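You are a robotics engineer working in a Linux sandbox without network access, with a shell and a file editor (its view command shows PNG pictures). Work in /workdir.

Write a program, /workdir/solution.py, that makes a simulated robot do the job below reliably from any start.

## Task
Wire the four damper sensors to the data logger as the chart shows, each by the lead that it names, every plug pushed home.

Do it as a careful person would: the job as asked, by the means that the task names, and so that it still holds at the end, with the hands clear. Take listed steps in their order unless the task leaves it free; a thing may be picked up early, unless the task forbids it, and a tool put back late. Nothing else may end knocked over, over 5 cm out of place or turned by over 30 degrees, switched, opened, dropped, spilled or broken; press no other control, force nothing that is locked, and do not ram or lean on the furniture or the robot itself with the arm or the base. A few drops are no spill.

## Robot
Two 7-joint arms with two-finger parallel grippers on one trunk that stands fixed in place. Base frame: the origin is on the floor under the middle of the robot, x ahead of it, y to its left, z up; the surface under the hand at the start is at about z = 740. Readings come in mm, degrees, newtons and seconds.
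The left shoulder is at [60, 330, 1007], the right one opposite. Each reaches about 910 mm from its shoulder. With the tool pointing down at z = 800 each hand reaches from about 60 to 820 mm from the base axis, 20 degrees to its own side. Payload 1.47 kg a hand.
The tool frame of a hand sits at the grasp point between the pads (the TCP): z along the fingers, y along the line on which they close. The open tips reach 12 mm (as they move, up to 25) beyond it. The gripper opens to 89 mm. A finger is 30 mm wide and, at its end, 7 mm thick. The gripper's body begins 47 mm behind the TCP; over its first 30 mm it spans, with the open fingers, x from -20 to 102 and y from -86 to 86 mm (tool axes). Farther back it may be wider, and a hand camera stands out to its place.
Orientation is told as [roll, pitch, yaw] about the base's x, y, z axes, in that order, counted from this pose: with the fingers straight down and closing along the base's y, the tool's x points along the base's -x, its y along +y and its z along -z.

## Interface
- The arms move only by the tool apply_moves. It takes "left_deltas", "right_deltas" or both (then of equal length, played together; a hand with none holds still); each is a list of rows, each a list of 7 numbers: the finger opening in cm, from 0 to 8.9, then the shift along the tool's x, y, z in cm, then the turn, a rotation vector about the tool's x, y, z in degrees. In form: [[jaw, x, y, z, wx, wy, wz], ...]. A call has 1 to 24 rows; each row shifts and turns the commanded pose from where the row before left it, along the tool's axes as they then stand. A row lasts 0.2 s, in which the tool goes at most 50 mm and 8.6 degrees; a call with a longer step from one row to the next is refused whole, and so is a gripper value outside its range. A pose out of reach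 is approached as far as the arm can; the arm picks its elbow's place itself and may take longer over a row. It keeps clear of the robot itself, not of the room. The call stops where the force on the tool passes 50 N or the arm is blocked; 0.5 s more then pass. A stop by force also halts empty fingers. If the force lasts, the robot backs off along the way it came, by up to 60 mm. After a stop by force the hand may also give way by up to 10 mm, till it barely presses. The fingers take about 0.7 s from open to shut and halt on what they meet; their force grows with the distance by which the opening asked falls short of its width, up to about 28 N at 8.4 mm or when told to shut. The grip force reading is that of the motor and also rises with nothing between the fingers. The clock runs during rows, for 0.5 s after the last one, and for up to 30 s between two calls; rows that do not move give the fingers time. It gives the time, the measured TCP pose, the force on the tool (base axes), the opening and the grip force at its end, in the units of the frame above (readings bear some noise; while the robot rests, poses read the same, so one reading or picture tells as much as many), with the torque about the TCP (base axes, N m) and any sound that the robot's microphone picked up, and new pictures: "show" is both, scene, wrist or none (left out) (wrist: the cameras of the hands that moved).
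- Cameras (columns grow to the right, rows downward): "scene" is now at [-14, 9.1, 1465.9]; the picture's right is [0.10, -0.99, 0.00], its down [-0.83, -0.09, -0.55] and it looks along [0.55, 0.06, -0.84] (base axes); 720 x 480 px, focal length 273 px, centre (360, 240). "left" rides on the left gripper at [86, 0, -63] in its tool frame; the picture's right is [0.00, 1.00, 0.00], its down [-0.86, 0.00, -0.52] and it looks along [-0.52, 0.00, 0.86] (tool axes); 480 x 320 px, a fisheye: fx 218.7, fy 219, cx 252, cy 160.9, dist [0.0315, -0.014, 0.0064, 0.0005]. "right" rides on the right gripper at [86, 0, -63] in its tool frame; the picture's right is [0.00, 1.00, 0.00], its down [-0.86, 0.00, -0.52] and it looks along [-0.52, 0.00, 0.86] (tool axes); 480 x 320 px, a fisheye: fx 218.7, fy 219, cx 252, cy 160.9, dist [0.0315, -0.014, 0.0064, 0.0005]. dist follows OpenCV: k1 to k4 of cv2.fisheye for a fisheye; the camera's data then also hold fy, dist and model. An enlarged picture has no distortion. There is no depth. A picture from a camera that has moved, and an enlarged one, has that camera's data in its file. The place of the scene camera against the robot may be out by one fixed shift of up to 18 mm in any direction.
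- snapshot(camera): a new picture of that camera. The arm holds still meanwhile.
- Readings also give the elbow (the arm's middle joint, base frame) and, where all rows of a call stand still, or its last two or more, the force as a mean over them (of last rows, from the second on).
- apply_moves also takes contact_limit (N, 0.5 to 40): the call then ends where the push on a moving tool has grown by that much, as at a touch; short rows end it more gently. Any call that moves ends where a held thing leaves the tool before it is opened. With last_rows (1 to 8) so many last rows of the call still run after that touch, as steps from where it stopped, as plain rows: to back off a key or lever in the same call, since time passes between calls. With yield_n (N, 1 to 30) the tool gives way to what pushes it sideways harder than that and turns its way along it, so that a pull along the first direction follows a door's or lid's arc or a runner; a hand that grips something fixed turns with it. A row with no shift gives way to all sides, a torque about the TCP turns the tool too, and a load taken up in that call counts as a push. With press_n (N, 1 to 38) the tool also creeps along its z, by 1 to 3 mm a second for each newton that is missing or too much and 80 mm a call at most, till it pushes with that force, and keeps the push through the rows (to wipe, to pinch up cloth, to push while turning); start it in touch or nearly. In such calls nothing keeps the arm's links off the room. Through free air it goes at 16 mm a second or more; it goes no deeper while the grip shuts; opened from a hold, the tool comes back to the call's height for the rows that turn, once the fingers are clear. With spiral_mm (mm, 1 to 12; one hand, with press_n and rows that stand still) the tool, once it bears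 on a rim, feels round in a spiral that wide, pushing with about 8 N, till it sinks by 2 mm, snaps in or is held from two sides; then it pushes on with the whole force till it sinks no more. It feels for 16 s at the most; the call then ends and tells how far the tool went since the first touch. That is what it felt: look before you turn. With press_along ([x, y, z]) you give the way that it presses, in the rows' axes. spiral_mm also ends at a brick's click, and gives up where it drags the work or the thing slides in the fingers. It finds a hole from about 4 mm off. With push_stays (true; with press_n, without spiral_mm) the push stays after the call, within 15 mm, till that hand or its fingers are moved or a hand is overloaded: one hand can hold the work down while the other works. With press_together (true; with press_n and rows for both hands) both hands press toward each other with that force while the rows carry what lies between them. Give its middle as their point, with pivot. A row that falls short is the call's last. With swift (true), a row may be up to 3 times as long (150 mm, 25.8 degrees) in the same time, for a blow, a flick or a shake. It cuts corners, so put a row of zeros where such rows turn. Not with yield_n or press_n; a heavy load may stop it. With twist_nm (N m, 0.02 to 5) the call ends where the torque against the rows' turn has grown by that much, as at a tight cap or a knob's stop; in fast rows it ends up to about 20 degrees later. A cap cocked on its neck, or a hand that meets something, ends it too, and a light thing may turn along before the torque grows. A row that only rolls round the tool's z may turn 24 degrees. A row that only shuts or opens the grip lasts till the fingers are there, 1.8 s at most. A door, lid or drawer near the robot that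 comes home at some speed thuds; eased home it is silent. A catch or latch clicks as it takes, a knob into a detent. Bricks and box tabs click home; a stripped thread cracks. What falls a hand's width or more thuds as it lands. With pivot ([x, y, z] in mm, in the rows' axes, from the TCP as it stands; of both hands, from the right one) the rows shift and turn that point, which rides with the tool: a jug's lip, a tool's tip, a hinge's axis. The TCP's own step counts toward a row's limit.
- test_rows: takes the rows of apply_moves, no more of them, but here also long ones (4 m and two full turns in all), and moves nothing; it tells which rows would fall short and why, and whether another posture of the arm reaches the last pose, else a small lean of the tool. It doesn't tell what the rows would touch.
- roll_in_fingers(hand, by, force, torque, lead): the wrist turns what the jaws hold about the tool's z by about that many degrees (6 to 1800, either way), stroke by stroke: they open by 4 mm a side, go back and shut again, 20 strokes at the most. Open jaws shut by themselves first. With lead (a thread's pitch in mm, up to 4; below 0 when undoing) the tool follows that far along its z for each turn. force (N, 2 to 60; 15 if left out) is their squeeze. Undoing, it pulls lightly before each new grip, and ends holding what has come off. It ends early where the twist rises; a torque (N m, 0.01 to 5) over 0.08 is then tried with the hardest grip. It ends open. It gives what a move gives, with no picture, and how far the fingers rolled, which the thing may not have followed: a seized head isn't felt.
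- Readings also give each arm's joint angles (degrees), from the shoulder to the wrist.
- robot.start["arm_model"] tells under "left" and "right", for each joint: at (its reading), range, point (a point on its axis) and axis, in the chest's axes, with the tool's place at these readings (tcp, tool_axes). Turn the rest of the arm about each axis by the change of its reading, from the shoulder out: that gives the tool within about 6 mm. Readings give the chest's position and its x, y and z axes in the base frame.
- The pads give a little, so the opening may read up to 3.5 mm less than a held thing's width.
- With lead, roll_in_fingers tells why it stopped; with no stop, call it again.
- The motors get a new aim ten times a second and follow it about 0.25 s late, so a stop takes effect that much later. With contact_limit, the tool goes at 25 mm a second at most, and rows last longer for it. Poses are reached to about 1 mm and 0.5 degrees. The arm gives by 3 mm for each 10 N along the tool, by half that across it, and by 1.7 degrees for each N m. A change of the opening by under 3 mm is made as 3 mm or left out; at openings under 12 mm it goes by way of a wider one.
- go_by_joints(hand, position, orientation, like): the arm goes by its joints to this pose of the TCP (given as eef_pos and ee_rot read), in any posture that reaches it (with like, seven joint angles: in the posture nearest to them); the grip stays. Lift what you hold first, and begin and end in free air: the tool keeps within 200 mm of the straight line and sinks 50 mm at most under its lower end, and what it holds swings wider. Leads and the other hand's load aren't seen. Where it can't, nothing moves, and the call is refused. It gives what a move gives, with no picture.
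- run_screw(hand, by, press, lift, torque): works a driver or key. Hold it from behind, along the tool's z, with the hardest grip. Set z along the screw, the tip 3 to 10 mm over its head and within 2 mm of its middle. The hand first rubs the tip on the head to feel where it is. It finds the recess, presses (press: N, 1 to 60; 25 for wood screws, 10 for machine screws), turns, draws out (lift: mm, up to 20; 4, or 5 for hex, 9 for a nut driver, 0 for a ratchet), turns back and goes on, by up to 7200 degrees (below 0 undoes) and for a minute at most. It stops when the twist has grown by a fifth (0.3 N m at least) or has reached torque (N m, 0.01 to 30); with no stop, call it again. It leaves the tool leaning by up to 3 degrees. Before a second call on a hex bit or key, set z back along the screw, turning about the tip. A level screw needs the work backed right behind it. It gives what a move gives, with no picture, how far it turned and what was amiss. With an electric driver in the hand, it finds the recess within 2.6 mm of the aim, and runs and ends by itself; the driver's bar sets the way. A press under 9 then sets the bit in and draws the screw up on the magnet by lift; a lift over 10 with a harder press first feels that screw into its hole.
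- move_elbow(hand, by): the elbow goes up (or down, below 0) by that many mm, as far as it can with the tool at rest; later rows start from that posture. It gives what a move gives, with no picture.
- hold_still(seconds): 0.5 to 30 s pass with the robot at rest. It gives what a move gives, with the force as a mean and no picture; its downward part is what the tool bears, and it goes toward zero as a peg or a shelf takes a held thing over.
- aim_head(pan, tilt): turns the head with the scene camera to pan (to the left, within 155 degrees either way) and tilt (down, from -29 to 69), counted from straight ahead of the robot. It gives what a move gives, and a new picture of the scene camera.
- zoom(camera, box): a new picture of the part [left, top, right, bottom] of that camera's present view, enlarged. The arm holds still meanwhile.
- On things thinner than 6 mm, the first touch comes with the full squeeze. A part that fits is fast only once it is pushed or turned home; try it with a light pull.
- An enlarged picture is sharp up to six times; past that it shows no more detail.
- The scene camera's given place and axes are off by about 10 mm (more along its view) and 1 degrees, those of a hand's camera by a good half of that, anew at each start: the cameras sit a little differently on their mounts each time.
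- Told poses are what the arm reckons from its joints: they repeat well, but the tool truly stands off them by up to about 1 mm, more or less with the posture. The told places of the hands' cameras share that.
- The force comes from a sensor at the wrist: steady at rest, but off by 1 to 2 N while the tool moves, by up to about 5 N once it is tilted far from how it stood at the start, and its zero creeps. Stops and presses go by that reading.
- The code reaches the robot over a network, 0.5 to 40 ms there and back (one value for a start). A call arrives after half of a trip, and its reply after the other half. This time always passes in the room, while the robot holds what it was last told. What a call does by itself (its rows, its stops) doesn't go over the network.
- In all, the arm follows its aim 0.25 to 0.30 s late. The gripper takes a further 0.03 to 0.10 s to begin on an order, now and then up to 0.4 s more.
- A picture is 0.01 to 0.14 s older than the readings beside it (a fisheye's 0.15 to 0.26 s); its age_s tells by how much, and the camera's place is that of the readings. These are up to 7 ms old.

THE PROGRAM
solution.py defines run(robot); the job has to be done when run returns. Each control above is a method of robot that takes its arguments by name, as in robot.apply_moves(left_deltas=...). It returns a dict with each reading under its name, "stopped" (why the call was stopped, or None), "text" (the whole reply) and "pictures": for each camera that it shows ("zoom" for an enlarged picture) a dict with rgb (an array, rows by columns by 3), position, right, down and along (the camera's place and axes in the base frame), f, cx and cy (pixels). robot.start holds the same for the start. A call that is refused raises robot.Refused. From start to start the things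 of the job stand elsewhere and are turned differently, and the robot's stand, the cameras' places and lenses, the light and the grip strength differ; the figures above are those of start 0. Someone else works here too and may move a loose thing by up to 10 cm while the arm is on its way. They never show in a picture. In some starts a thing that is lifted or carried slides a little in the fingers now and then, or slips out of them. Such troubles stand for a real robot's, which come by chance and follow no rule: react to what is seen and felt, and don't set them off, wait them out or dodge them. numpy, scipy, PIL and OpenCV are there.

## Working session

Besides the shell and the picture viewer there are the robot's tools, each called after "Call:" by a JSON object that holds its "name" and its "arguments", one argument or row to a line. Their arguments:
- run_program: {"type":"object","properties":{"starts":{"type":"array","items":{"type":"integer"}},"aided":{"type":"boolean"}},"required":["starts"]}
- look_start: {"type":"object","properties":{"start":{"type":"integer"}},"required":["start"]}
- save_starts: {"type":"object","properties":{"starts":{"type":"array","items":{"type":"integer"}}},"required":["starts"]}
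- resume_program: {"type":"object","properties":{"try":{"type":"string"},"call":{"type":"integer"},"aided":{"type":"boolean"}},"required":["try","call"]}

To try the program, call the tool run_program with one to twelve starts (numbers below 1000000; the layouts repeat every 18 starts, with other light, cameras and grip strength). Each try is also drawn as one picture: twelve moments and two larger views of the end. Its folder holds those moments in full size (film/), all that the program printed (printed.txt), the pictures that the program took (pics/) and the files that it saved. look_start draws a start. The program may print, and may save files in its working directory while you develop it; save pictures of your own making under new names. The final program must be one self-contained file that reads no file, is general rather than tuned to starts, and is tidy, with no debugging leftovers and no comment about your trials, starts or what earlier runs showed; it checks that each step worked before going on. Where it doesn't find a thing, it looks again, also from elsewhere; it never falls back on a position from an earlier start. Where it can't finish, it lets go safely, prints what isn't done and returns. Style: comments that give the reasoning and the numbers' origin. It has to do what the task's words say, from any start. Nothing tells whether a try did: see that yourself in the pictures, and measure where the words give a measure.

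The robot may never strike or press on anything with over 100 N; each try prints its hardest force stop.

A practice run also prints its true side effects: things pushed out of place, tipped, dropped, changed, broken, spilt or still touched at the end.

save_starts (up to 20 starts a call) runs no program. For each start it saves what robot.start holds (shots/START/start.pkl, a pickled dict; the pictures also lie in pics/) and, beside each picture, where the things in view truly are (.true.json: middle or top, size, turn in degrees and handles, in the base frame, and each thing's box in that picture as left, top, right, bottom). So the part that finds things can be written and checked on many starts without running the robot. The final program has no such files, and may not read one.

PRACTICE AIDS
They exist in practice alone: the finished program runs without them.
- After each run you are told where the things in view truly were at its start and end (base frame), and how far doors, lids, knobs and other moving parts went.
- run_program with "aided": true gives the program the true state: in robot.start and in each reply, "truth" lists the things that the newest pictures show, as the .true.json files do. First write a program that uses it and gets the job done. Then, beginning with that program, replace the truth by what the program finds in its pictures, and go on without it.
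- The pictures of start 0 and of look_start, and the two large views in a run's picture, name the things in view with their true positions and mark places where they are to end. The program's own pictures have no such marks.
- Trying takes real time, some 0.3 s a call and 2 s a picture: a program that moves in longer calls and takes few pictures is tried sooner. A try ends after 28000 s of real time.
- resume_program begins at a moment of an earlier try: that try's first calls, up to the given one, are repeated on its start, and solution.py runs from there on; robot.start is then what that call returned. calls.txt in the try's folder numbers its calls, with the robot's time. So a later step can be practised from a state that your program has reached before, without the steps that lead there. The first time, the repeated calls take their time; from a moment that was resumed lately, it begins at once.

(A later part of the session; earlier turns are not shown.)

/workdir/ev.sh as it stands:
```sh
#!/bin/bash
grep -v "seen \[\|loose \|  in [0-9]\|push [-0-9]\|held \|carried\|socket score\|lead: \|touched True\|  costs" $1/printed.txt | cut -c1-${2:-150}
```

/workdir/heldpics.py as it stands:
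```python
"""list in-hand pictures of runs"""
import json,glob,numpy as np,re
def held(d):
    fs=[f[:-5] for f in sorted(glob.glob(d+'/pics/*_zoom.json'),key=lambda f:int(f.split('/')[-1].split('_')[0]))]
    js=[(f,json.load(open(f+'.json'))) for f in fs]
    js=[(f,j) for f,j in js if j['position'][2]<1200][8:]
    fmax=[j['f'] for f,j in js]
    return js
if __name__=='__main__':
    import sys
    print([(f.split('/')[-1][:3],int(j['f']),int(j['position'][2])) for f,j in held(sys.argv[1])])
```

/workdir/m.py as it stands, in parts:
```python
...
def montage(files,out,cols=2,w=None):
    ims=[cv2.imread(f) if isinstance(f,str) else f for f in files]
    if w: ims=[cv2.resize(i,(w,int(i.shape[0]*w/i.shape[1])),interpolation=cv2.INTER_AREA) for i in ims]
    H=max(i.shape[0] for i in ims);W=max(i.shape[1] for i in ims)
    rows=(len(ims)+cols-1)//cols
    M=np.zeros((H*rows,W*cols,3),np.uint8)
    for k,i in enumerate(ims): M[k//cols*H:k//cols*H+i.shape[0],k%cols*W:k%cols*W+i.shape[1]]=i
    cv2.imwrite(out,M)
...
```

```bash
cd /workdir; ls runs | tail -20; cat runs/014_start0/printed.txt | cut -c1-220 | head -330
```

```text
006_start13
006_start14
006_start15
006_start16
006_start17
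007_start1
008_start1
009_start1
010_start1
011_start1
012_start1
012_start17
012_start7
012_start8
013_start11
014_start0
014_start17
014_start4
014_start8
015_start17
yellow lead: sensor 1 from the left to CH 2
blue lead: sensor 2 from the left to CH 4
green lead: sensor 3 from the left to CH 1
red lead: sensor 4 from the left to CH 3
    left fix [ 6.24  5.01  0.72 -0.16  0.1   0.02]
      socket score 0.75 [483.24419535 376.94833556 801.4       ]
      socket score 0.60 [509.0419826  379.96324764 784.8       ]
    right fix [ 0.93 -1.98 -2.77 -0.07 -0.02  0.15]
      socket score 0.96 [ 488.27316279 -280.92509121  798.2       ]
      socket score 0.74 [ 506.97239436 -279.73760063  785.        ]
    rig [507.9  50.1 785. ] -0.15 659.7 scene fix [-7.  22.9 14.8  0.  -0.3 -0.6]
      seen [('r', 1.03), ('r', 1.0), ('y', 1.03), ('y', 1.1), ('g', 1.04), ('g', 1.07), ('b', 0.78), ('b', 1.0), ('b', 0.97)]
      loose yellow [397.7 302.2 748.3] d 111 yaw 84 pitch -6.1 err [-1.3  1.2  1.3] tilt 90
      loose green [402.  398.4 747.3] d 107 yaw 96 pitch 0.7 err [-1.   0.4  0.3] tilt 90
      loose green [ 479.6 -135.4  747.4] d 28 yaw -81 pitch 1.2 err [-2.4 -0.4  0.4] tilt 90
      loose red [441.8 366.1 747.6] d 67 yaw 82 pitch -3.2 err [-1.2  0.1  0.6] tilt 90
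      loose yellow [ 413.7 -233.3  747.8] d 93 yaw -89 pitch -1.3 err [-3.3 -0.3  0.8] tilt 90
      loose red [ 333.7 -157.7  747.6] d 174 yaw -102 pitch -0.8 err [-2.3  0.3  0.6] tilt 90
      loose blue [531.5 151.4 837.5] d -23 yaw 41 pitch -16.0 err [ 0.5  0.4 -1.5] tilt 107
      loose blue [ 353.8 -314.4  746.3] d 153 yaw -94 pitch -1.6 err [-2.2 -0.4 -0.7] tilt 90
  t 28.4 entered [] home []
      costs [('r', 4, 13), ('r', 7, 435), ('y', 0, 598), ('y', 3, 33), ('g', 2, 260), ('g', 6, -194), ('b', 1, 305), ('b', 5, 180)]
  sliding out green 6
      seen [('g', 1.04)]
      seen [('g', 1.08)]
      stereo 1.04 green [ 480.4 -134.8  747. ] d 27 yaw -82 pitch -1.1 err [-1.6  0.2  0. ] tilt 90
    slide 48 touch -0.7
      seen [('g', 1.05)]
      seen [('g', 1.06)]
      stereo 1.05 green [ 452.  -134.3  740.2] d 55 yaw -88 pitch 1.8 err [ 2.   1.7 -6.8] tilt 90
      seen [('r', 1.02), ('r', 1.01), ('y', 1.03), ('y', 1.09), ('g', 1.03), ('g', 1.08), ('b', 0.8), ('b', 1.0), ('b', 0.96)]
      loose yellow [397.9 302.2 748.2] d 111 yaw 84 pitch -6.3 err [-1.1  1.2  1.2] tilt 90
      loose green [401.9 398.1 748. ] d 107 yaw 97 pitch -0.3 err [-1.1  0.1  1. ] tilt 90
      loose green [ 447.8 -135.5  747.5] d 60 yaw -89 pitch 0.4 err [-2.2  0.5  0.5] tilt 90
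      loose yellow [ 413.6 -233.   748. ] d 94 yaw -89 pitch -1.3 err [-3.4 -0.   1. ] tilt 90
      loose red [442.1 366.1 747.5] d 67 yaw 80 pitch -1.4 err [-0.9  0.1  0.5] tilt 90
      loose red [ 333.7 -157.5  747.7] d 174 yaw -102 pitch -0.8 err [-2.3  0.5  0.7] tilt 90
      loose blue [530.6 151.  838.3] d -23 yaw 40 pitch -14.6 err [-0.4  0.  -0.7] tilt 107
      loose blue [ 353.4 -314.   746.9] d 153 yaw -93 pitch 0.2 err [-2.6  0.  -0.1] tilt 90
  t 49.5 entered [] home []
      costs [('r', 4, 13), ('r', 7, 436), ('y', 0, 598), ('y', 3, 38), ('g', 2, 266), ('g', 6, 388), ('b', 1, 305), ('b', 5, 180)]
  taking red 4
      seen [('r', 1.13), ('y', 0.69), ('g', 1.14)]
      seen [('r', 1.12), ('y', 0.63), ('g', 1.09)]
      stereo 1.09 red [441.2 364.5 748. ] d 67 yaw 81 pitch -2.3 err [-1.8 -1.5  1. ] tilt 90
    grasp s -7.0 jaw 19.5 sweep (0, 0) bite 6.0 in way 0 (plain 0) lack -2 [ 0. -0. 81.]
    gripped 14.8 bite 6.5 27.4
      held 0.84 cov 0.00 [-8.5  0.3 19.8] (-2.0) red [440.5 365.2 840.7] d 68 yaw 80 pitch -1.4 err [-1.5  0.2 -1.3] tilt 90
    carried [-0.2 -0.1 -0.3] 15.2
      held 1.01 cov 0.00 [-8.3 -0.  19.6] (-3.1) red [482.3  19.8 776. ] d 25 yaw 0 pitch -1.2 err [-0.7 -0.2 -1. ] tilt 90
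    touched True [-0.5  0.  -0.2] tip [ 1.5  0.9 -8.5] mouth [ 1.5  0.1 -1.5] 0.89
      push 2.4 [-3.2  1.6  1.8] [0.3 0.8] 0.0  
      push 3.5 [-5.3  1.6  2.4] [0.4 0.9] 0.1  
      push 4.6 [-7.5  1.7  2.2] [0.2 0.8] 0.3  
      push 6.7 [-9.2  2.1  1.6] [0.3 0.9] 0.0  
      push 8.8 [-9.1  2.1  0.2] [0.3 1.1] 0.1 snap 
      push 9.3 [-14.4   1.7   1.3] [0.3 1.1] 0.1  
      push 9.4 [-18.2   2.4   1.6] [0.3 1.1] -0.1  
      push 9.5 [-23.6   3.8   2.7] [0.4 0.8] 0.2  
      held 1.04 cov 0.00 [-8.3 -0.6 19.2] (-1.4) red [491.8  19.3 784.4] d 16 yaw -0 pitch -0.6 err [-1.2  0.3 -0.6] tilt 89
    judged 9.5 snap True [-0.5  0.   0.3]
      in 4: 1.06 [0.8 0.1 0.3]
      seen [('r', 1.03), ('y', 1.03), ('y', -0.18), ('y', 0.67), ('y', -0.18), ('y', -0.19), ('y', -0.17), ('y', 1.04), ('y', 0.01), ('y', -0.08), ('y', -0.06), ('y', -0.07), ('y', -0.09), ('y', -0.11), ('y', -0.1), ('g'
      loose green [400.8 399.6 748. ] d 108 yaw 97 pitch -2.7 err [-1.2  0.6  1. ] tilt 90
      loose yellow [396.7 304.4 748.6] d 112 yaw 89 pitch -4.9 err [-1.3  0.4  1.6] tilt 90
      loose red [ 350.5 -150.5  747.5] d 157 yaw -102 pitch -1.2 err [-2.5  0.5  0.5] tilt 90
      loose yellow [ 413.4 -233.   748.4] d 94 yaw -89 pitch -2.1 err [-3.6  0.   1.4] tilt 90
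      loose green [ 447.8 -137.1  747.5] d 60 yaw -86 pitch -0.3 err [-2.2 -0.1  0.5] tilt 90
      loose blue [529.2 150.6 839.4] d -21 yaw 39 pitch -11.4 err [-1.8 -0.4  0.4] tilt 107
      loose blue [ 353.2 -314.   747.4] d 154 yaw -94 pitch -1.0 err [-2.8  0.   0.4] tilt 90
  t 83.4 entered [4] home [4]
      costs [('r', 7, 384), ('y', 0, 338), ('y', 3, 45), ('g', 2, 271), ('g', 6, 388), ('b', 1, 305), ('b', 5, 180)]
  taking yellow 3
      seen [('y', 1.07), ('b', 1.01)]
      seen [('y', 1.12)]
      stereo 1.04 yellow [ 416.9 -229.4  748.1] d 90 yaw -88 pitch -0.7 err [-0.1  3.6  1.1] tilt 90
    grasp s -7.0 jaw 26.0 sweep (0, 0) bite 6.0 in way 0 (plain 0) lack -23 [  0.  -0. -88.]
    gripped 14.8 bite 6.4 27.2
      held 1.04 cov 0.00 [-9.2  0.1 25.8] (-14.6) yellow [ 417.5 -231.1  834.5] d 90 yaw -88 pitch -13.0 err [ 0.5  0.9 -1.5] tilt 103
    carried [ 0.  -0.6  0.5] 15.2
      held 1.11 cov 0.00 [-9.9 -0.3 24.8] (-5.0) yellow [482.3  80.3 777.6] d 26 yaw -1 pitch -3.4 err [-0.7  0.3  0.6] tilt 95
    touched True [-0.5 -0.6  0.4] tip [ 1.3 -1.  -5.8] mouth [ 1.3  0.  -1. ] 0.66
trying again: the yellow plug has shifted too far in the fingers
      in 4: 1.06 [0.9 0.3 0.1]
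      in 3: -0.89 [14.5 -1.5 -0.4]
      seen [('r', 1.01), ('y', 0.68), ('y', 1.08), ('y', 1.09), ('y', 0.23), ('y', 0.04), ('g', 1.03), ('g', 0.91), ('b', 0.74), ('b', 1.01), ('b', 0.92)]
      loose yellow [373.8 125.8 748.2] d 134 yaw -15 pitch -1.7 err [-0.2  0.8 -1.8] tilt 86
      loose yellow [385.4 376.2 747.8] d 123 yaw 79 pitch -1.6 err [-0.6  0.2  0.8] tilt 90
      loose green [ 446.7 -129.8  747.8] d 61 yaw -76 pitch -0.2 err [-2.3  0.2  0.8] tilt 90
      loose blue [531.3 152.3 837.2] d -23 yaw 31 pitch -17.3 err [ 1.3  0.3 -2.8] tilt 110
      loose red [ 333.  -128.8  748. ] d 174 yaw -79 pitch -2.9 err [-2.   1.2  1. ] tilt 90
      loose blue [ 352.4 -246.5  747.6] d 155 yaw -84 pitch -0.1 err [-2.6  0.5  0.6] tilt 90
      loose green [404.2 397.6 747.4] d 105 yaw 80 pitch 0.2 err [-0.8  0.6  0.4] tilt 90
  t 115.4 entered [4] home [4]
      costs [('r', 7, 189), ('y', 0, 474), ('y', 3, 340), ('g', 2, 612), ('g', 6, 222), ('b', 1, 118), ('b', 5, 210)]
  taking blue 1
      seen [('b', 1.1)]
      seen [('b', 1.08)]
      stereo 1.05 blue [527.8 151.3 841.1] d -20 yaw 32 pitch -20.7 err [-2.2 -0.7  1.1] tilt 110
    grasp s -4 jaw 26.0 sweep (0, 0) bite 5.4 in way 0 (plain 0) lack -inf [  0. -21.  32.]
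    gripped 15.2 bite 5.0 28.0
      held 0.21 blue [522.8 148.6 929.1] d -15 yaw 33 pitch -26.4 err [ 0.8  1.6 -1.9] tilt 111
trying again: the blue plug has slipped
      in 4: 1.06 [0.5 0.2 0.2]
      in 3: -0.88 [14.2 -3.2 -0.4]
      seen [('r', 1.0), ('y', 0.63), ('y', 1.04), ('y', 1.08), ('y', 0.11), ('g', 1.03), ('g', 1.08), ('b', 0.76), ('b', 0.95), ('b', 0.98)]
      loose green [404.1 396.6 748.1] d 105 yaw 80 pitch -3.1 err [-0.9  0.6  1.1] tilt 90
      loose yellow [379.1 360.9 748.1] d 130 yaw 76 pitch -5.4 err [0.1 0.9 1.1] tilt 90
      loose yellow [381.  128.  747.5] d 127 yaw 26 pitch -2.1 err [ 0.   1.  -2.5] tilt 89
      loose green [ 446.6 -129.8  748.1] d 61 yaw -76 pitch -0.9 err [-2.4  0.2  1.1] tilt 90
      loose red [ 333.  -129.   747.5] d 174 yaw -78 pitch -0.4 err [-2.   1.   0.5] tilt 90
      loose blue [352.8   6.2 747.9] d 155 yaw 67 pitch 0.3 err [ 0.8  1.2 -4.1] tilt 83
      loose blue [ 366.8 -251.9  747.4] d 140 yaw -79 pitch -1.1 err [-2.2  0.1  0.4] tilt 90
  t 139.2 entered [4] home [4]
      costs [('r', 7, 193), ('y', 0, 281), ('y', 3, 326), ('g', 2, 250), ('g', 6, 270), ('b', 1, 413), ('b', 5, 247)]
  taking red 7
      seen [('r', 1.08)]
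      seen [('r', 1.08)]
      stereo 1.08 red [ 336.  -127.6  746.4] d 171 yaw -77 pitch -2.6 err [ 1.   2.4 -0.6] tilt 90
    grasp s -7.0 jaw 26.0 sweep (0, 0) bite 2.3 in way 14 (plain 14) lack -103 [  0.  -0. -77.]
    gripped 15.2 bite 2.3 27.8
      held 1.08 cov 0.01 [-7.7  0.4 23.7] (-0.9) red [ 336.2 -127.8  836. ] d 171 yaw -76 pitch 0.2 err [ 0.2  1.2 -1. ] tilt 90
    carried [-0.2  0.2 -0.4] 14.8
      held 0.73 cov 0.00 [-8.2  0.2 23.2] (-0.9) red [ 482.7 -280.1  776.6] d 24 yaw 0 pitch 0.8 err [-0.3 -0.1 -0.4] tilt 90
    touched True [-0.5 -0.1 -0.3] tip [ 2.8 -0.  -8.8] mouth [ 2.8  0.  -1.5] 0.96
      push 2.6 [-3.2  0.5  3. ] [0.3 0.5] 0.1  
      push 3.7 [-5.3  0.4  2.9] [0.4 0.3] 0.3  
      push 5.2 [-8.6  0.4  3.1] [0.5 0.4] 0.7  
      push 7.4 [-9.1  0.3  1.5] [0.4 0.4] 0.3  
      push 9.5 [-10.1   0.4   0.5] [0.4 0.4] 0.4 snap 
      push 9.5 [-15.4   0.1   1.8] [0.4 0.4] 0.3  
      push 9.5 [-19.9  -0.3   2.3] [0.3 0.4] 0.4  
      push 9.5 [-25.4   0.1   3.9] [0.4 0.4] 0.7  
      held 0.76 cov 0.00 [-8.8  0.  23.3] (-1.6) red [ 492.8 -279.9  784.3] d 14 yaw 0 pitch 0.0 err [-0.2  0.1 -0.7] tilt 90
    judged 10.1 snap True [-3.6  0.2  1.4]
      in 4: 1.06 [0.4 0.  0. ]
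      in 3: -0.89 [14.1 -3.7 -0.3]
      in 7: 1.00 [ 0.6  0.1 -0. ]
      seen [('y', 0.65), ('y', 0.91), ('y', 1.02), ('g', 1.03), ('g', 1.09), ('b', 0.77), ('b', 0.94)]
      loose green [403.3 393.9 747.6] d 105 yaw 80 pitch -1.9 err [-0.7  0.9  0.6] tilt 90
      loose green [ 448.2 -131.9  747.4] d 59 yaw -81 pitch 0.9 err [-2.8  0.1  0.4] tilt 90
      loose yellow [303.3 190.9 747.7] d 205 yaw 74 pitch 0.1 err [-1.7  0.9  0.7] tilt 90
      loose blue [ 341.1 -280.1  747.3] d 166 yaw -116 pitch 0.2 err [-2.9  0.9  0.3] tilt 90
      loose yellow [338.6  -6.5 747.9] d 169 yaw 110 pitch 5.3 err [-0.4  0.5 -5.1] tilt 83
      loose blue [ 568.5 -307.   835.9] d -62 yaw -140 pitch 2.9 err [224.5 -26.   88.9] tilt 90
  t 172.5 entered [4, 7] home [4, 7]
      costs [('y', 0, 290), ('y', 3, 362), ('g', 2, 171), ('g', 6, 187), ('b', 1, 543), ('b', 5, 63)]
  taking blue 5
      seen []
trying again: the blue plug is no longer where it was
      in 4: 1.05 [-0.1 -0.1  0.3]
      in 3: -0.88 [14.3 -1.4 -0.2]
      in 7: 1.01 [0.4 0.  0.1]
      seen [('y', 0.63), ('y', 0.9), ('y', 1.02), ('g', 1.04), ('g', 1.08), ('b', 0.76), ('b', 0.94)]
      loose green [403.4 393.9 747.6] d 105 yaw 81 pitch -3.1 err [-0.6  0.9  0.6] tilt 90
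      loose green [ 448.1 -132.   747.5] d 59 yaw -81 pitch 1.0 err [-2.9 -0.   0.5] tilt 90
      loose yellow [303.4 190.9 747.6] d 205 yaw 74 pitch 0.0 err [-1.6  0.9  0.6] tilt 90
      loose blue [ 340.8 -280.2  747.4] d 166 yaw -116 pitch -0.3 err [-3.2  0.8  0.4] tilt 90
      loose yellow [338.6  -6.6 747.7] d 169 yaw 112 pitch 2.4 err [-0.4  0.4 -5.3] tilt 83
      loose blue [ 568.2 -306.3  835.9] d -61 yaw -140 pitch 1.9 err [224.2 -25.3  88.9] tilt 90
  t 181.2 entered [4, 7] home [4, 7]
      costs [('y', 0, 290), ('y', 3, 361), ('g', 2, 171), ('g', 6, 187), ('b', 1, 543), ('b', 5, 363)]
  taking green 2
      seen [('g', 1.08)]
      seen [('g', 1.12)]
      stereo 1.11 green [403.2 392.9 747.2] d 106 yaw 79 pitch -3.6 err [-0.8 -0.1  0.2] tilt 90
    grasp s -7.0 jaw 26.0 sweep (0, 0) bite 6.0 in way 0 (plain 0) lack -37 [ 0. -0. 79.]
    gripped 14.8 bite 5.9 28.3
      held 0.60 cov 0.00 [-8.1  0.5 20.5] (-2.8) green [403.1 394.2 839.9] d 106 yaw 79 pitch -2.0 err [-0.9  0.2 -1.1] tilt 90
    carried [0.1 0.1 0. ] 15.2
      held 0.93 cov 0.00 [-7.2  0.1 19.1] (-2.9) green [482.1 143.6 777.1] d 26 yaw 1 pitch -0.4 err [-0.9  0.6  0.1] tilt 90
    touched True [-0.3  0.1  0.2] tip [ 1.   0.8 -7.7] mouth [ 1.   0.2 -0.4] 0.85
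      push 1.8 [-3.7  1.2  2.1] [0.2 0.6] -0.1  
      push 3.1 [-7.   2.3  3.6] [0.2 0.7] 0.0  
      push 4.2 [-9.6  2.3  1.9] [0.5 0.7] 0.1  
      push 4.7 [-13.7   3.4   2.3] [0.3 0.8] 0.4  
      push 7.0 [-14.6   1.1  -0.2] [0.2 0.7] 0.1  
      push 9.4 [-15.8   1.5  -0.4] [0.3 0.7] -0.3 snap 
      push 9.4 [-21.3   2.2   0.7] [0.3 0.7] 0.0  
      held 0.92 cov 0.00 [-6.8  0.  18.8] (-1.9) green [491.1 143.4 785.4] d 17 yaw 0 pitch -0.3 err [-1.9  0.4  0.4] tilt 90
    judged 9.0 snap True [-2.8  0.8  1.4]
      in 4: 1.06 [ 0.3 -0.1  0.2]
      in 3: -0.89 [12.  -2.1 -0.4]
      in 7: 1.01 [0.5 0.2 0.1]
      in 2: 1.05 [0.8 0.3 0.2]
      seen [('y', 0.71), ('y', 0.91), ('y', 1.04), ('g', 1.02), ('b', 0.73), ('b', 0.94)]
      loose yellow [303.  190.7 748.1] d 205 yaw 75 pitch -1.9 err [-1.   0.7  1.1] tilt 90
      loose green [ 450.1 -128.9  747.3] d 57 yaw -79 pitch 1.8 err [-1.9  0.1  0.3] tilt 90
      loose blue [ 341.  -279.9  747.4] d 166 yaw -116 pitch -0.2 err [-3.   1.1  0.4] tilt 90
      loose yellow [338.7  -7.  746.5] d 169 yaw 113 pitch 3.2 err [ 0.7  0.  -6.5] tilt 82
      loose blue [ 568.2 -306.7  836.2] d -61 yaw -140 pitch 2.6 err [224.2 -25.7  89.2] tilt 90
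  t 214.5 entered [2, 4, 7] home [2, 4, 7]
      costs [('y', 0, 52), ('y', 3, 361), ('g', 6, 127), ('b', 1, 543), ('b', 5, 381)]
  taking yellow 0
      seen [('y', 1.07)]
      seen [('y', 1.12)]
      stereo 1.09 yellow [303.3 189.2 748. ] d 205 yaw 75 pitch -3.5 err [-0.7 -0.8  1. ] tilt 90
    grasp s -4 jaw 19.5 sweep (0, 0) bite 2.3 in way 6 (plain 22) lack -138 [ 0. -0. 75.]
    gripped 15.2 bite 3.2 27.8
      held 0.97 cov 0.00 [-5.4  0.7 22.9] (-2.3) yellow [302.4 189.7 837.6] d 206 yaw 76 pitch -1.4 err [-1.6 -0.3 -0.4] tilt 90
    carried [-0.2 -0.5 -0.1] 15.2
      held 0.96 cov 0.00 [-5.4  0.1 22.1] (-1.8) yellow [482.  378.9 777.7] d 27 yaw 0 pitch -1.1 err [-1.  -0.1 -0.3] tilt 90
    touched True [-0.4 -0.5  0.1] tip [ 0.3 -1.1 -6.8] mouth [ 0.3 -0.2 -0.6] 0.90
      push 1.9 [-4.9  0.6  3.8] [0.4 0.6] 0.1  
      push 2.6 [-8.1  0.9  4.2] [0.4 0.9] 0.4  
      push 3.9 [-10.9   1.2   1.6] [0.4 0.8] 0.3  
      push 4.7 [-15.2   1.6   3.6] [0.3 0.7] 0.5  
      push 6.7 [-15.9   1.6  -0.7] [0.5 0.9] 0.0  
      push 9.5 [-17.4   1.3   1. ] [0.7 0.8] 0.1 snap 
      push 9.6 [-23.6   0.9   1.2] [0.8 0.8] 0.6  
      held 1.01 cov 0.00 [-5.3 -0.2 22.2] (-2.0) yellow [491.4 379.9 784.9] d 17 yaw 0 pitch -0.8 err [-1.6 -0.1 -0.1] tilt 90
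    judged 9.4 snap True [-3.2  0.2  1.7]
      in 4: 1.07 [ 0.2 -0.1  0.3]
      in 3: -0.88 [14.3 -1.2 -0.2]
      in 7: 1.01 [0.3 0.1 0.1]
      in 2: 1.04 [-0.   0.3  0.1]
      in 0: 1.02 [ 0.2 -0.   0.1]
      seen [('y', 0.73), ('y', 0.74), ('g', 1.02), ('b', 0.79), ('b', 1.05), ('b', 0.95)]
      loose blue [354.2  -2.  747.7] d 154 yaw 82 pitch 0.5 err [ 1.2  1.  -2.3] tilt 80
      loose green [ 458.2 -126.2  747.6] d 49 yaw -57 pitch -0.6 err [-2.8 -0.2  0.6] tilt 90
      loose blue [ 341.8 -247.7  747.4] d 165 yaw -93 pitch -0.2 err [-3.2  0.3  0.4] tilt 90
      loose yellow [406.  653.5 748.4] d 103 yaw 163 pitch 0.4 err [-87.  273.5 -36.6] tilt 90
  t 246.1 entered [0, 2, 4, 7] home [0, 2, 4, 7]
      costs [('y', 3, 329), ('g', 6, -190), ('b', 1, 470), ('b', 5, 506)]
  sliding out green 6
      seen [('g', 1.06)]
      seen [('g', 1.06)]
      stereo 1.08 green [ 459.3 -126.2  746. ] d 48 yaw -57 pitch -0.6 err [-1.7 -0.2 -1. ] tilt 90
    slide 34 touch -0.8
      seen [('g', 1.07)]
      seen [('g', 1.09)]
      stereo 1.06 green [ 437.3 -126.6  747.6] d 70 yaw -66 pitch 0.2 err [-1.7  0.4  0.6] tilt 90
      in 4: 1.07 [0.1 0.1 0.4]
      in 3: -0.89 [12.3 -2.9 -0.2]
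      in 7: 1.01 [0.4 0.1 0.1]
      in 2: 1.04 [0.6 0.2 0.3]
      in 0: 1.03 [ 0.9 -0.2  0.1]
      seen [('y', 0.7), ('y', 0.75), ('g', 1.03), ('b', 0.79), ('b', 1.04), ('b', 0.95)]
      loose blue [354.4  -1.9 747.5] d 153 yaw 81 pitch 0.8 err [ 1.4  1.1 -2.5] tilt 80
      loose green [ 436.5 -127.3  747.1] d 71 yaw -66 pitch 1.1 err [-2.5 -0.3  0.1] tilt 90
      loose blue [ 342.1 -247.8  747. ] d 165 yaw -92 pitch 0.2 err [-2.9  0.2  0. ] tilt 90
      loose yellow [407.5 654.2 747.5] d 102 yaw 164 pitch 1.3 err [-85.5 274.2 -37.5] tilt 90
  t 267.2 entered [0, 2, 4, 7] home [0, 2, 4, 7]
      costs [('y', 3, 331), ('g', 6, 78), ('b', 1, 467), ('b', 5, 464)]
  taking green 6
      seen [('g', 1.11)]
      seen [('g', 1.09)]
      stereo 1.06 green [ 437.5 -123.6  749.7] d 70 yaw -67 pitch -1.0 err [-1.5  3.4  2.7] tilt 90
    grasp s -7.0 jaw 26.0 sweep (0, 0) bite 6.0 in way 0 (plain 0) lack -3 [  0.  -0. -67.]
    gripped 14.8 bite 5.2 28.1
      held 0.76 cov 0.00 [-10.6   0.3  20.9] (-0.6) green [ 439.  -126.6  839. ] d 68 yaw -66 pitch -0.1 err [-0.   0.4 -1. ] tilt 90
    carried [-0.3  0.  -0.1] 15.2
      held 0.62 cov 0.00 [-10.9  -0.3  20.6] (-1.3) green [ 483.3 -179.9  777.2] d 24 yaw -0 pitch -0.0 err [ 0.3  0.1 -0.8] tilt 90
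    touched True [-0.8 -0.1 -0.3] tip [ 3.  -0.1 -7.8] mouth [ 3.   0.6 -1.8] 0.89
      push 2.5 [-2.9 -1.1  2.7] [-0.8  0.7] 0.0  
      push 3.6 [-6.6 -1.7  3.5] [-0.7  0.7] 0.2  
      push 4.7 [-8.4 -0.8  2.8] [-0.8  0.9] 0.5  
      push 5.9 [-10.9  -0.9   2.1] [-0.8  0.7] 0.3  
      push 8.8 [-10.8   0.1  -1. ] [-1.  1.] -0.2 snap 
      push 9.5 [-14.8  -1.2   2. ] [-0.8  0.8] 0.2  
      push 9.5 [-20.   -1.2   2.8] [-1.   0.7] 0.3  
      push 9.5 [-25.5  -1.8   3.6] [-1.1  0.6] 0.6  
      held 0.64 cov 0.00 [-11.2  -0.3  20.6] (-0.8) green [ 493.1 -180.   784.1] d 14 yaw -0 pitch 0.1 err [ 0.1 -0.  -0.9] tilt 90
    judged 9.8 snap True [-3.4 -0.2  1. ]
      in 4: 1.07 [0.2 0.3 0.2]
      in 3: -0.89 [11.8 -2.7 -0.1]
      in 7: 1.02 [0.3 0.3 0.2]
      in 2: 1.04 [0.6 0.2 0.1]
      in 0: 1.02 [ 0.6 -0.2  0.1]
      in 6: 1.02 [0.5 0.  0.3]
      seen [('y', 0.76), ('y', 0.76), ('b', 0.8), ('b', 1.04), ('b', 0.94)]
      loose blue [354.8  -3.2 747.4] d 153 yaw 82 pitch 1.4 err [ 0.8  0.8 -3.6] tilt 76
      loose blue [ 341.7 -247.5  747. ] d 165 yaw -93 pitch 0.7 err [-2.3  0.5 -0. ] tilt 90
      loose yellow [406.8 653.5 748.3] d 103 yaw 164 pitch -0.2 err [-86.2 273.5 -36.7] tilt 90
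  t 301.1 entered [0, 2, 4, 6, 7] home [0, 2, 4, 6, 7]
      costs [('y', 3, 327), ('b', 1, 493), ('b', 5, 408)]
  taking yellow 3
      seen []
      seen []
      stereo 0.79 yellow [435.2 663.7 721.1] d 74 yaw -106 pitch 8.1 err [-57.8 283.7 -63.9] tilt 90
    grasp s -7.0 jaw 26.0 sweep (50, 0) bite 0.2 in way 0 (plain 213) lack -55 [   0.    8. -106.]
    gripped 0.0 bite -0.5 22.6
trying again: the yellow plug is not gripped cleanly
      in 4: 1.06 [0.3 0.2 0.3]
      in 3: -0.89 [13.5 -3.3 -0.1]
      in 7: 1.01 [0.5 0.2 0. ]
      in 2: 1.04 [0.6 0.3 0.2]
      in 0: 1.03 [ 0.8 -0.2  0.1]
      in 6: 1.01 [0.4 0.  0.1]
      seen [('y', 0.69), ('y', 0.78), ('b', 0.78), ('b', 1.03), ('b', 0.95)]
      loose blue [354.6  -3.2 747.6] d 153 yaw 83 pitch 1.4 err [ 0.6  0.8 -3.4] tilt 76
      loose blue [ 341.9 -247.5  747. ] d 165 yaw -92 pitch 0.6 err [-2.1  0.5  0. ] tilt 90
      loose yellow [408.1 653.8 747.9] d 101 yaw 163 pitch 3.9 err [-84.9 273.8 -37.1] tilt 90
  t 326.7 entered [0, 2, 4, 6, 7] home [0, 2, 4, 6, 7]
      costs [('y', 3, 630), ('b', 1, 496), ('b', 5, 408)]
  taking blue 5
      seen [('b', 1.04)]
      seen [('b', 1.09)]
      stereo 1.05 blue [ 345.6 -246.3  745.7] d 161 yaw -92 pitch -3.3 err [ 1.6  1.7 -1.3] tilt 90
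    grasp s -7.0 jaw 26.0 sweep (0, 0) bite 6.0 in way 0 (plain 0) lack -94 [  0.  -0. -92.]
    gripped 15.2 bite 5.7 27.9
      held 0.70 cov 0.00 [-9.   0.1 21.1] (-1.0) blue [ 345.  -248.   839.8] d 162 yaw -91 pitch -1.1 err [ 0.   0.  -1.2] tilt 90
    carried [-0.1 -0.4 -0.4] 14.8
      held 0.70 cov 0.00 [-8.7  0.2 19.6] (-3.9) blue [482.9 -42.9 778.8] d 25 yaw 0 pitch -0.3 err [-0.1  0.1 -0.2] tilt 90
    touched True [-0.4 -0.3 -0.3] tip [ 2.3  0.1 -6. ] mouth [ 2.3  0.2 -1.3] 0.73
      push 2.0 [-3.7 -0.5  1.1] [0.  0.7] 0.2  
      push 2.9 [-7.3 -1.6  2.8] [0.1 0.7] 0.0  
      push 4.2 [-10.1  -1.7   2.4] [0.1 0.9] 0.0  
      push 5.2 [-13.8  -2.6   3. ] [0.1 0.7] 0.6  
      push 7.9 [-11.2  -0.8  -1. ] [0.2 1. ] 0.2 snap 
      push 9.5 [-14.9  -1.9   1.3] [0.1 1.1] 0.0  
      push 9.6 [-19.3  -2.8   1.9] [0. 1.] 0.4  
      push 9.6 [-23.8  -3.7   1.8] [0.1 1.1] 0.3  
      held 0.75 cov 0.00 [-8.3  0.2 19.3] (-2.6) blue [491.9 -42.7 784.8] d 16 yaw 1 pitch 0.3 err [-1.1  0.3 -0.2] tilt 90
    judged 9.0 snap True [-2.6  0.1 -1.3]
      in 4: 1.07 [0.  0.3 0.1]
      in 3: -0.89 [13.3 -2.6 -0.1]
      in 7: 1.01 [0.2 0.4 0.1]
      in 2: 1.04 [0.7 0.3 0.1]
      in 0: 1.03 [ 0.7 -0.3  0.2]
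      in 6: 1.01 [0.4 0.1 0.1]
      in 5: 1.01 [0.6 0.1 0.1]
      seen [('y', 0.7), ('y', 0.79), ('b', 0.77), ('b', 1.01)]
      loose blue [351.5  -6.8 747.5] d 156 yaw 85 pitch 0.7 err [ 0.5  0.2 -2.5] tilt 84
      loose yellow [408.8 653.8 748.1] d 101 yaw 162 pitch 2.8 err [-84.2 273.8 -36.9] tilt 90
  t 361.4 entered [0, 2, 4, 5, 6, 7] home [0, 2, 4, 5, 6, 7]
      costs [('y', 3, 630), ('b', 1, 448)]
  taking blue 1
      seen [('b', 0.14), ('b', 0.98)]
      seen [('b', 0.76)]
```

```bash
cd /workdir; cat cal.py | head -40; cat held3.py; cat m.py; ./ev.sh runs/014_start0 | tail -75; grep -n "blue" runs/014_start4/printed.txt | grep "held\|trying" | cut -c1-170
```

```text
import json,glob,pickle,numpy as np,cv2,re
import core as C
from core import View,tool_axes
np.set_printoptions(suppress=True,precision=2,linewidth=160)
def pic(f):
    j=json.load(open(f+'.json')); p={k:(np.array(v,float) if isinstance(v,list) else v) for k,v in j.items()}
    p['rgb']=cv2.imread(f+'.png')[...,::-1].copy(); return p
def mount(n,side):
    s=pickle.load(open(f'shots/{n}/start.pkl','rb')); p=s['pictures'][side]; A=tool_axes(*s[side+'_ee_rot'])
    return (p['position']-np.array(s[side+'_eef_pos']))@A, np.array([p['right'],p['down'],p['along']])@A
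def tool(p,m):
    K=np.array([p['right'],p['down'],p['along']]); A=K.T@m[1]
    U,_,Vt=np.linalg.svd(A); A=U@Vt
    return p['position']-A@m[0],A
if __name__=='__main__':
  for n in (1,7,8,17):
    for side in ('left','right'): print(n,side,mount(n,side)[0],mount(n,side)[1][2])
  truth={1:(560,-50),7:(510,0),8:(510,0)}
  for n in (1,7,8):
    fs=[f[:-5] for f in sorted(glob.glob(f'runs/012_start{n}/pics/*_zoom.json'))]
    hs=[f for f in fs if json.load(open(f+'.json'))['position'][2]<1200][:4]
    for side,(a,b),k in (('left',hs[:2],0),('right',hs[2:],-1)):
        m=mount(n,side); p=pic(a); P,A=tool(p,m); v=View(p,np.zeros(6),A); px=C.finger_corners(v)
        for corner in ([15,36.5,20.8],[15,38,20.8],[14,38,20.8],[15,38,22]):
            c=np.array(corner); cs=P+np.array([c*[1,-1,1],c])@A.T
            fix=C.camera_fix(v,cs,px,6,.6)
            q=pic(b); Q,B=tool(q,m); w=View(q,fix,B)
            s=np.array([truth[n][0],truth[n][1]+330*(1 if k==0 else -1),785.]); g=s
            for r in (12,4):
                g=C.find_socket(w,g,C.X,r); g=w.slide_to(g,785*C.Z)
            print(n,side,corner,fix,'err',g-s)
from held2 import *
def EDG(b0=-27,b1=-15,f=9,v=2.5,r=4.75,c=9,r0=3,ce=17):
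    E=[arc(b0,2.15,-70,70,5),arc(b1,r,-80,80),line((b1,-4,5),(b1,4,5),5),line((b1+v,-4.5,7.5),(b1+v,4.5,7.5)),line((f-v,-4.5,7.5),(f-v,4.5,7.5),7),arc(c,6.5,-28,28,7),arc(ce,6.5,-70,70,7)]
    for k in (-1,1):
        E+=[line((b1+v,7.5*k,5),(f-v,7.5*k,5),7),line((b1+v,(7.5-v)*k,7.5),(f-v,(7.5-v)*k,7.5),7),line((f-v,5*k,7.5),(f-v,7.5*k,5),4),
            line((b0,r0*k,0),(b1,r*k,0),7),line((b1,5*k,5),(b1+v,5*k,7.5),3),line((b1,5*k,-5),(b1+v,7.5*k,-5),3)]
    return E
data=[]
for run,n,items in CASES:
    F=fixes(run,n)
    for k,side,col in items:
        p=pic(f'runs/{run}/pics/{k}_zoom'); P,A=tool(p,F[side][0]); v=View(p,F[side][1],A)
        g=Plug(col,P+A@[-1,0,19],A@np.diag([-1.,1,-1]))
        a,ma=fit_plug([v],g,(5,.5,3,1,10,1)); data.append((v,a,P,A,k))
if __name__=='__main__':
  base=dict(b0=-27,b1=-15,f=9,v=2.5,r=4.75,c=9,r0=3,ce=17)
  for it in range(2):
    for key,step in (('c',.3),('ce',.4),('b0',.3),('f',.3),('r',.15),('r0',.15),('v',.15)):
        sc=[np.mean([refine(v,a,EDG(**{**base,key:base[key]+d*step}))[1] for v,a,*_ in data]) for d in (-2,-1,0,1,2)]
        print(key,base[key],np.round(np.array(sc)*100,2)); 
        if it==0 and key in('c','ce','r','r0'): base[key]+=step*(np.argmax(sc)-2)
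  E=EDG(**base); ims=[]
  for v,a,P,A,k in data:
    b,mb=refine(v,a,E); print(k,(b.middle-P)@A,'%.1f %.1f %.3f'%(b.pitch,b.yaw,mb)); ims+=[show(v,b,E)]
  montage(ims,'v/a.png',4)
import sys,cv2,numpy as np
def montage(files,out,cols=2,w=None):
    ims=[cv2.imread(f) if isinstance(f,str) else f for f in files]
    if w: ims=[cv2.resize(i,(w,int(i.shape[0]*w/i.shape[1])),interpolation=cv2.INTER_AREA) for i in ims]
    H=max(i.shape[0] for i in ims);W=max(i.shape[1] for i in ims)
    rows=(len(ims)+cols-1)//cols
    M=np.zeros((H*rows,W*cols,3),np.uint8)
    for k,i in enumerate(ims): M[k//cols*H:k//cols*H+i.shape[0],k%cols*W:k%cols*W+i.shape[1]]=i
    cv2.imwrite(out,M)
if __name__=='__main__': montage(sys.argv[4:],sys.argv[1],int(sys.argv[2]),int(sys.argv[3]) or None)
trying again: the yellow plug is not gripped cleanly
  t 326.7 entered [0, 2, 4, 6, 7] home [0, 2, 4, 6, 7]
  taking blue 5
      stereo 1.05 blue [ 345.6 -246.3  745.7] d 161 yaw -92 pitch -3.3 err [ 1.6  1.7 -1.3] tilt 90
    grasp s -7.0 jaw 26.0 sweep (0, 0) bite 6.0 in way 0 (plain 0) lack -94 [  0.  -0. -92.]
    gripped 15.2 bite 5.7 27.9
    judged 9.0 snap True [-2.6  0.1 -1.3]
  t 361.4 entered [0, 2, 4, 5, 6, 7] home [0, 2, 4, 5, 6, 7]
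  taking blue 1
      stereo 0.74 blue [352.4 -11.1 754.4] d 155 yaw 138 pitch -11.0 err [ 1.4 -4.1  4.4] tilt 84
    grasp s -4 jaw 26.0 sweep (50, 0) bite 5.7 in way 0 (plain 223) lack -45 [  0. -11. 138.]
    gripped 0.0 bite 5.9 22.6
trying again: the blue plug is not gripped cleanly
  t 381.5 entered [0, 2, 4, 5, 6, 7] home [0, 2, 4, 5, 6, 7]
  taking yellow 3
      miss 3.3 twist 0.6
      stereo 0.79 yellow [438.8 663.9 719.6] d 71 yaw -95 pitch 9.8 err [-54.2 283.9 -65.4] tilt 90
    grasp s -7.0 jaw 19.5 sweep (0, 0) bite -0.2 in way 123 (plain 214) lack -56 [  0.  10. -95.]
    gripped 0.0 bite -1.2 23.0
trying again: the yellow plug is not gripped cleanly
  t 405.7 entered [0, 2, 4, 5, 6, 7] home [0, 2, 4, 5, 6, 7]
  taking blue 1
      stereo 1.08 blue [384.7 -26.7 753. ] d 123 yaw 108 pitch 0.1 err [-1.3  0.3 -2. ] tilt 87
    grasp s -4 jaw 19.5 sweep (0, -36) bite 6.0 in way 50 (plain 63) lack -11 [  0.   0. 108.]
    met something [-0.2  0.1  2.3] [ 1.4  0.4 12.2]
trying again: something lies in the way of the blue plug
  t 423.1 entered [0, 2, 4, 5, 6, 7] home [0, 2, 4, 5, 6, 7]
  sliding out yellow 3
      stereo 0.88 yellow [486.   45.1 751.8] d 22 yaw -42 pitch 27.8 err [ 0.  -0.9 -3.2] tilt 59
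trying again: the fingers did not come down on the yellow plug
  t 438.7 entered [0, 2, 4, 5, 6, 7] home [0, 2, 4, 5, 6, 7]
  taking blue 1
      stereo 1.06 blue [370.9 -26.9 753.4] d 137 yaw 108 pitch 1.4 err [-2.1 -0.9  0.4] tilt 86
    grasp s -7.0 jaw 19.5 sweep (0, 36) bite 6.0 in way 86 (plain 46) lack -58 [  0.   0. 108.]
    met something [ 0.  -0.5  2.3] [ 1.6 -0.5 10.4]
trying again: something lies in the way of the blue plug
  t 456.4 entered [0, 2, 4, 5, 6, 7] home [0, 2, 4, 5, 6, 7]
  sliding out yellow 3
      stereo 0.87 yellow [486.4  35.8 751.7] d 21 yaw -50 pitch 23.1 err [ 0.4 -1.2 -2.3] tilt 63
trying again: the fingers did not come down on the yellow plug
  t 471.5 entered [0, 2, 4, 5, 6, 7] home [0, 2, 4, 5, 6, 7]
  taking blue 1
      stereo 1.02 blue [374.5 -26.  754.4] d 133 yaw 104 pitch 1.8 err [-1.5 -1.   0.4] tilt 86
    grasp s -4 jaw 19.5 sweep (0, 0) bite 6.0 in way 37 (plain 65) lack -56 [  0.   0. 104.]
    gripped 15.2 bite 5.3 27.5
trying again: the blue plug has slipped
  t 494.5 entered [0, 2, 4, 5, 6, 7] home [0, 2, 4, 5, 6, 7]
  sliding out yellow 3
      stereo 0.97 yellow [456.2  -2.5 751.8] d 51 yaw -91 pitch 18.8 err [-1.8 -0.5 -2.2] tilt 63
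trying again: the fingers did not come down on the yellow plug
  t 510.5 entered [0, 2, 4, 5, 6, 7] home [0, 2, 4, 5, 6, 7]
  taking blue 1
      stereo 0.95 blue [323.4  21.3 752.5] d 184 yaw 62 pitch 1.6 err [-1.6 -0.7  1.5] tilt 87
    grasp s -7.0 jaw 26.0 sweep (0, 20) bite 6.0 in way 0 (plain 15) lack -108 [ 0.  0. 62.]
    gripped 16.0 bite 5.5 28.1
trying again: the blue plug has slipped
  t 534.4 entered [0, 2, 4, 5, 6, 7] home [0, 2, 4, 5, 6, 7]
  taking blue 1
      stereo 1.07 blue [323.9  82.8 752.3] d 184 yaw 6 pitch -5.0 err [-0.1 -0.2  1.3] tilt 92
    grasp s -11 jaw 19.5 sweep (20, 0) bite 4.9 in way 50 (plain 21) lack -151 [ 0. -5.  6.]
    met something [-0.5 -0.5  0.8] [19.8  1.7  5.3]
trying again: something lies in the way of the blue plug
  t 548.1 entered [0, 2, 4, 5, 6, 7] home [0, 2, 4, 5, 6, 7]
  sliding out yellow 3
      stereo 0.76 yellow [465.   15.4 751.7] d 43 yaw -72 pitch 21.0 err [ 1.  -0.6 -1.3] tilt 64
trying again: the fingers did not come down on the yellow plug
the plug in socket 5 seems to have been pulled
  t 562.8 entered [0, 2, 4, 5, 6, 7] home [0, 2, 5, 6, 7]
  pressing 4
      sticking 1.12 red [490.8  20.1 784. ] d 17 yaw -3 pitch -5.5 err [-1.2  0.1 -0. ] tilt 94
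    boot 8.8 [-1.   0.4 -0.3] [-0.9 -0.4  0. ]
    pressed 9.6 match 0.48 snap False
  t 589.2 entered [0, 2, 4, 5, 6, 7] home [0, 2, 4, 5, 6, 7]
not done: socket 2 from the left has no plug pushed home
not done: socket 4 from the left has no plug pushed home
87:      held 0.76 cov 0.00 [-8.9  0.6 21.4] (-5.0) blue [ 529.8 -350.5  838.7] d 84 yaw -87 pitch -1.4 err [ 1.8 -0.5  0.7] tilt 90
89:      held 0.84 cov 0.00 [-9.2  0.  22.4] (-1.1) blue [583.9 -43.9 775.2] d 28 yaw 0 pitch -0.0 err [0.9 0.1 1.2] tilt 89
98:      held 0.84 cov 0.00 [-8.6  0.2 21.6] (-2.1) blue [592.5 -42.5 787. ] d 19 yaw 0 pitch -0.6 err [-0.5  0.5  2. ] tilt 90
321:      held 0.34 cov 0.00 [-7.4  0.5 19.8] (-3.9) blue [543.6 207.6 840.4] d 67 yaw 70 pitch -1.5 err [-1.4 -0.4 -0.6] tilt 90
323:      held 0.26 cov 0.00 [-6.7 -0.1 19.5] (-2.8) blue [582.3 278.9 776.6] d 28 yaw 1 pitch -1.5 err [-0.7 -1.1 -0.4] tilt 90
333:      held 0.28 cov 0.00 [-7.1 -0.1 19.9] (-2.5) blue [592.  278.4 784.2] d 18 yaw 1 pitch -1.6 err [-1.  -1.6 -0.8] tilt 90
```

```bash
cd /workdir; for s in 0 4 8 17; do python3 heldpics.py runs/014_start$s; done 2>&1 | cut -c1-1800; python3 - <<'E'
from m import montage
montage([f'runs/014_start0/pics/{k}_zoom.png' for k in (131,439,468,328)],'v/a.png',4,400)
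E
```

```text
[('036', 594, 923), ('038', 610, 922), ('046', 584, 922), ('048', 614, 922), ('055', 584, 921), ('057', 618, 922), ('065', 712, 922), ('071', 712, 856), ('085', 712, 866), ('094', 585, 922), ('096', 616, 923), ('103', 733, 922), ('109', 733, 884), ('121', 584, 1009), ('124', 614, 1009), ('131', 712, 975), ('142', 591, 922), ('144', 616, 922), ('151', 733, 922), ('156', 733, 862), ('169', 733, 871), ('177', 584, 1010), ('184', 599, 922), ('186', 617, 921), ('193', 712, 921), ('198', 712, 858), ('211', 712, 866), ('219', 584, 920), ('221', 617, 921), ('228', 712, 922), ('233', 712, 861), ('245', 712, 870), ('251', 585, 922), ('254', 614, 922), ('260', 588, 922), ('262', 614, 922), ('269', 593, 923), ('271', 612, 922), ('277', 733, 922), ('283', 733, 860), ('296', 733, 868), ('304', 590, 922), ('306', 609, 921), ('319', 597, 923), ('321', 621, 922), ('328', 733, 923), ('333', 733, 861), ('347', 733, 867), ('354', 591, 920), ('356', 617, 922), ('369', 583, 921), ('371', 608, 920), ('384', 592, 920), ('386', 614, 922), ('396', 583, 919), ('398', 629, 920), ('408', 599, 922), ('410', 623, 921), ('419', 581, 921), ('421', 629, 922), ('431', 591, 919), ('433', 618, 922), ('439', 712, 921), ('448', 583, 922), ('450', 617, 922), ('459', 583, 920), ('461', 622, 922), ('468', 712, 921), ('477', 588, 921), ('479', 617, 922), ('489', 579, 922), ('491', 621, 921), ('499', 823, 889), ('520', 658, 864), ('526', 263, 1049), ('528', 261, 1049), ('531', 264, 1050), ('533', 264, 1049)]
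[('036', 588, 922), ('038', 617, 922), ('045', 604, 922), ('048', 628, 921), ('055', 594, 921), ('057', 620, 921), ('065', 592, 922), ('067', 620, 922), ('073', 614, 922), ('076', 641, 923), ('083', 615, 922), ('086', 641, 922), ('093', 624, 923), ('095', 644, 922), ('103', 793, 922), ('109', 793, 860), ('121', 793, 871), ('128', 616, 921), ('130', 649, 922), ('141', 589, 921), ('143', 622, 922), ('150', 738, 921), ('156', 738, 857), ('169', 738, 868), ('176', 621, 922), ('178', 649, 923), ('185', 599, 921), ('187', 639, 923), ('194', 617, 921), ('196', 644, 922), ('202', 793, 923), ('208', 793, 860), ('220', 793, 869), ('226', 585, 921), ('228', 617, 922), ('235', 597, 921), ('237', 625, 922), ('244', 594, 921), ('246', 623, 921), ('253', 738, 921), ('258', 738, 860), ('270', 738, 869), ('277', 623, 922), ('279', 650, 922), ('286', 793, 922), ('291', 793, 858), ('304', 793, 866), ('311', 593, 921), ('313', 622, 922), ('320', 738, 922), ('325', 738, 857), ('338', 738, 867), ('345', 588, 921), ('347', 623, 922), ('353', 738, 922), ('359', 738, 857), ('372', 738, 866), ('380', 619, 922), ('382', 654, 923), ('394', 621, 923), ('396', 648, 922), ('402', 793, 922), ('407', 793, 850), ('421', 793, 856)]
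[('036', 541, 921), ('038', 578, 922), ('046', 545, 922), ('048', 578, 922), ('055', 563, 920), ('058', 581, 923), ('065', 648, 922), ('071', 648, 857), ('085', 648, 865), ('093', 545, 921), ('096', 580, 923), ('103', 648, 922), ('109', 648, 862), ('123', 648, 870), ('130', 555, 922), ('132', 586, 922), ('140', 559, 922), ('142', 603, 923), ('149', 563, 922), ('151', 580, 921), ('158', 648, 922), ('164', 648, 857), ('177', 648, 865), ('185', 539, 921), ('187', 582, 921), ('193', 648, 921), ('199', 648, 862), ('211', 648, 870), ('219', 569, 922), ('221', 600, 923), ('233', 572, 923), ('235', 596, 922), ('242', 702, 923), ('247', 702, 862), ('261', 702, 868), ('269', 576, 922), ('271', 596, 922), ('277', 702, 920), ('283', 702, 862), ('298', 702, 870), ('305', 562, 922), ('307', 597, 922), ('314', 702, 922), ('319', 702, 859), ('331', 702, 866), ('338', 544, 921), ('340', 585, 922), ('351', 552, 923), ('353', 581, 921), ('360', 648, 932), ('365', 648, 862), ('377', 648, 869)]
[('036', 564, 921), ('038', 596, 922), ('045', 569, 923), ('048', 596, 921), ('055', 576, 922), ('058', 608, 921), ('065', 563, 922), ('067', 599, 922), ('074', 704, 922), ('080', 704, 861), ('093', 704, 867), ('101', 570, 921), ('104', 598, 922), ('111', 678, 921), ('117', 678, 859), ('130', 678, 868), ('138', 574, 922), ('140', 603, 923), ('147', 704, 922), ('153', 704, 859), ('165', 704, 866), ('173', 578, 922), ('175', 598, 922), ('182', 704, 922), ('188', 704, 860), ('201', 704, 868), ('208', 564, 921), ('210', 602, 922), ('217', 704, 923), ('223', 704, 860), ('236', 704, 867), ('243', 572, 922), ('245', 599, 922), ('252', 678, 920), ('257', 678, 862), ('269', 678, 871), ('277', 577, 921), ('279', 598, 921), ('285', 678, 922), ('291', 678, 858), ('306', 678, 866), ('313', 568, 921), ('315', 602,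 922), ('322', 678, 922), ('327', 678, 857), ('339', 678, 866)]
```

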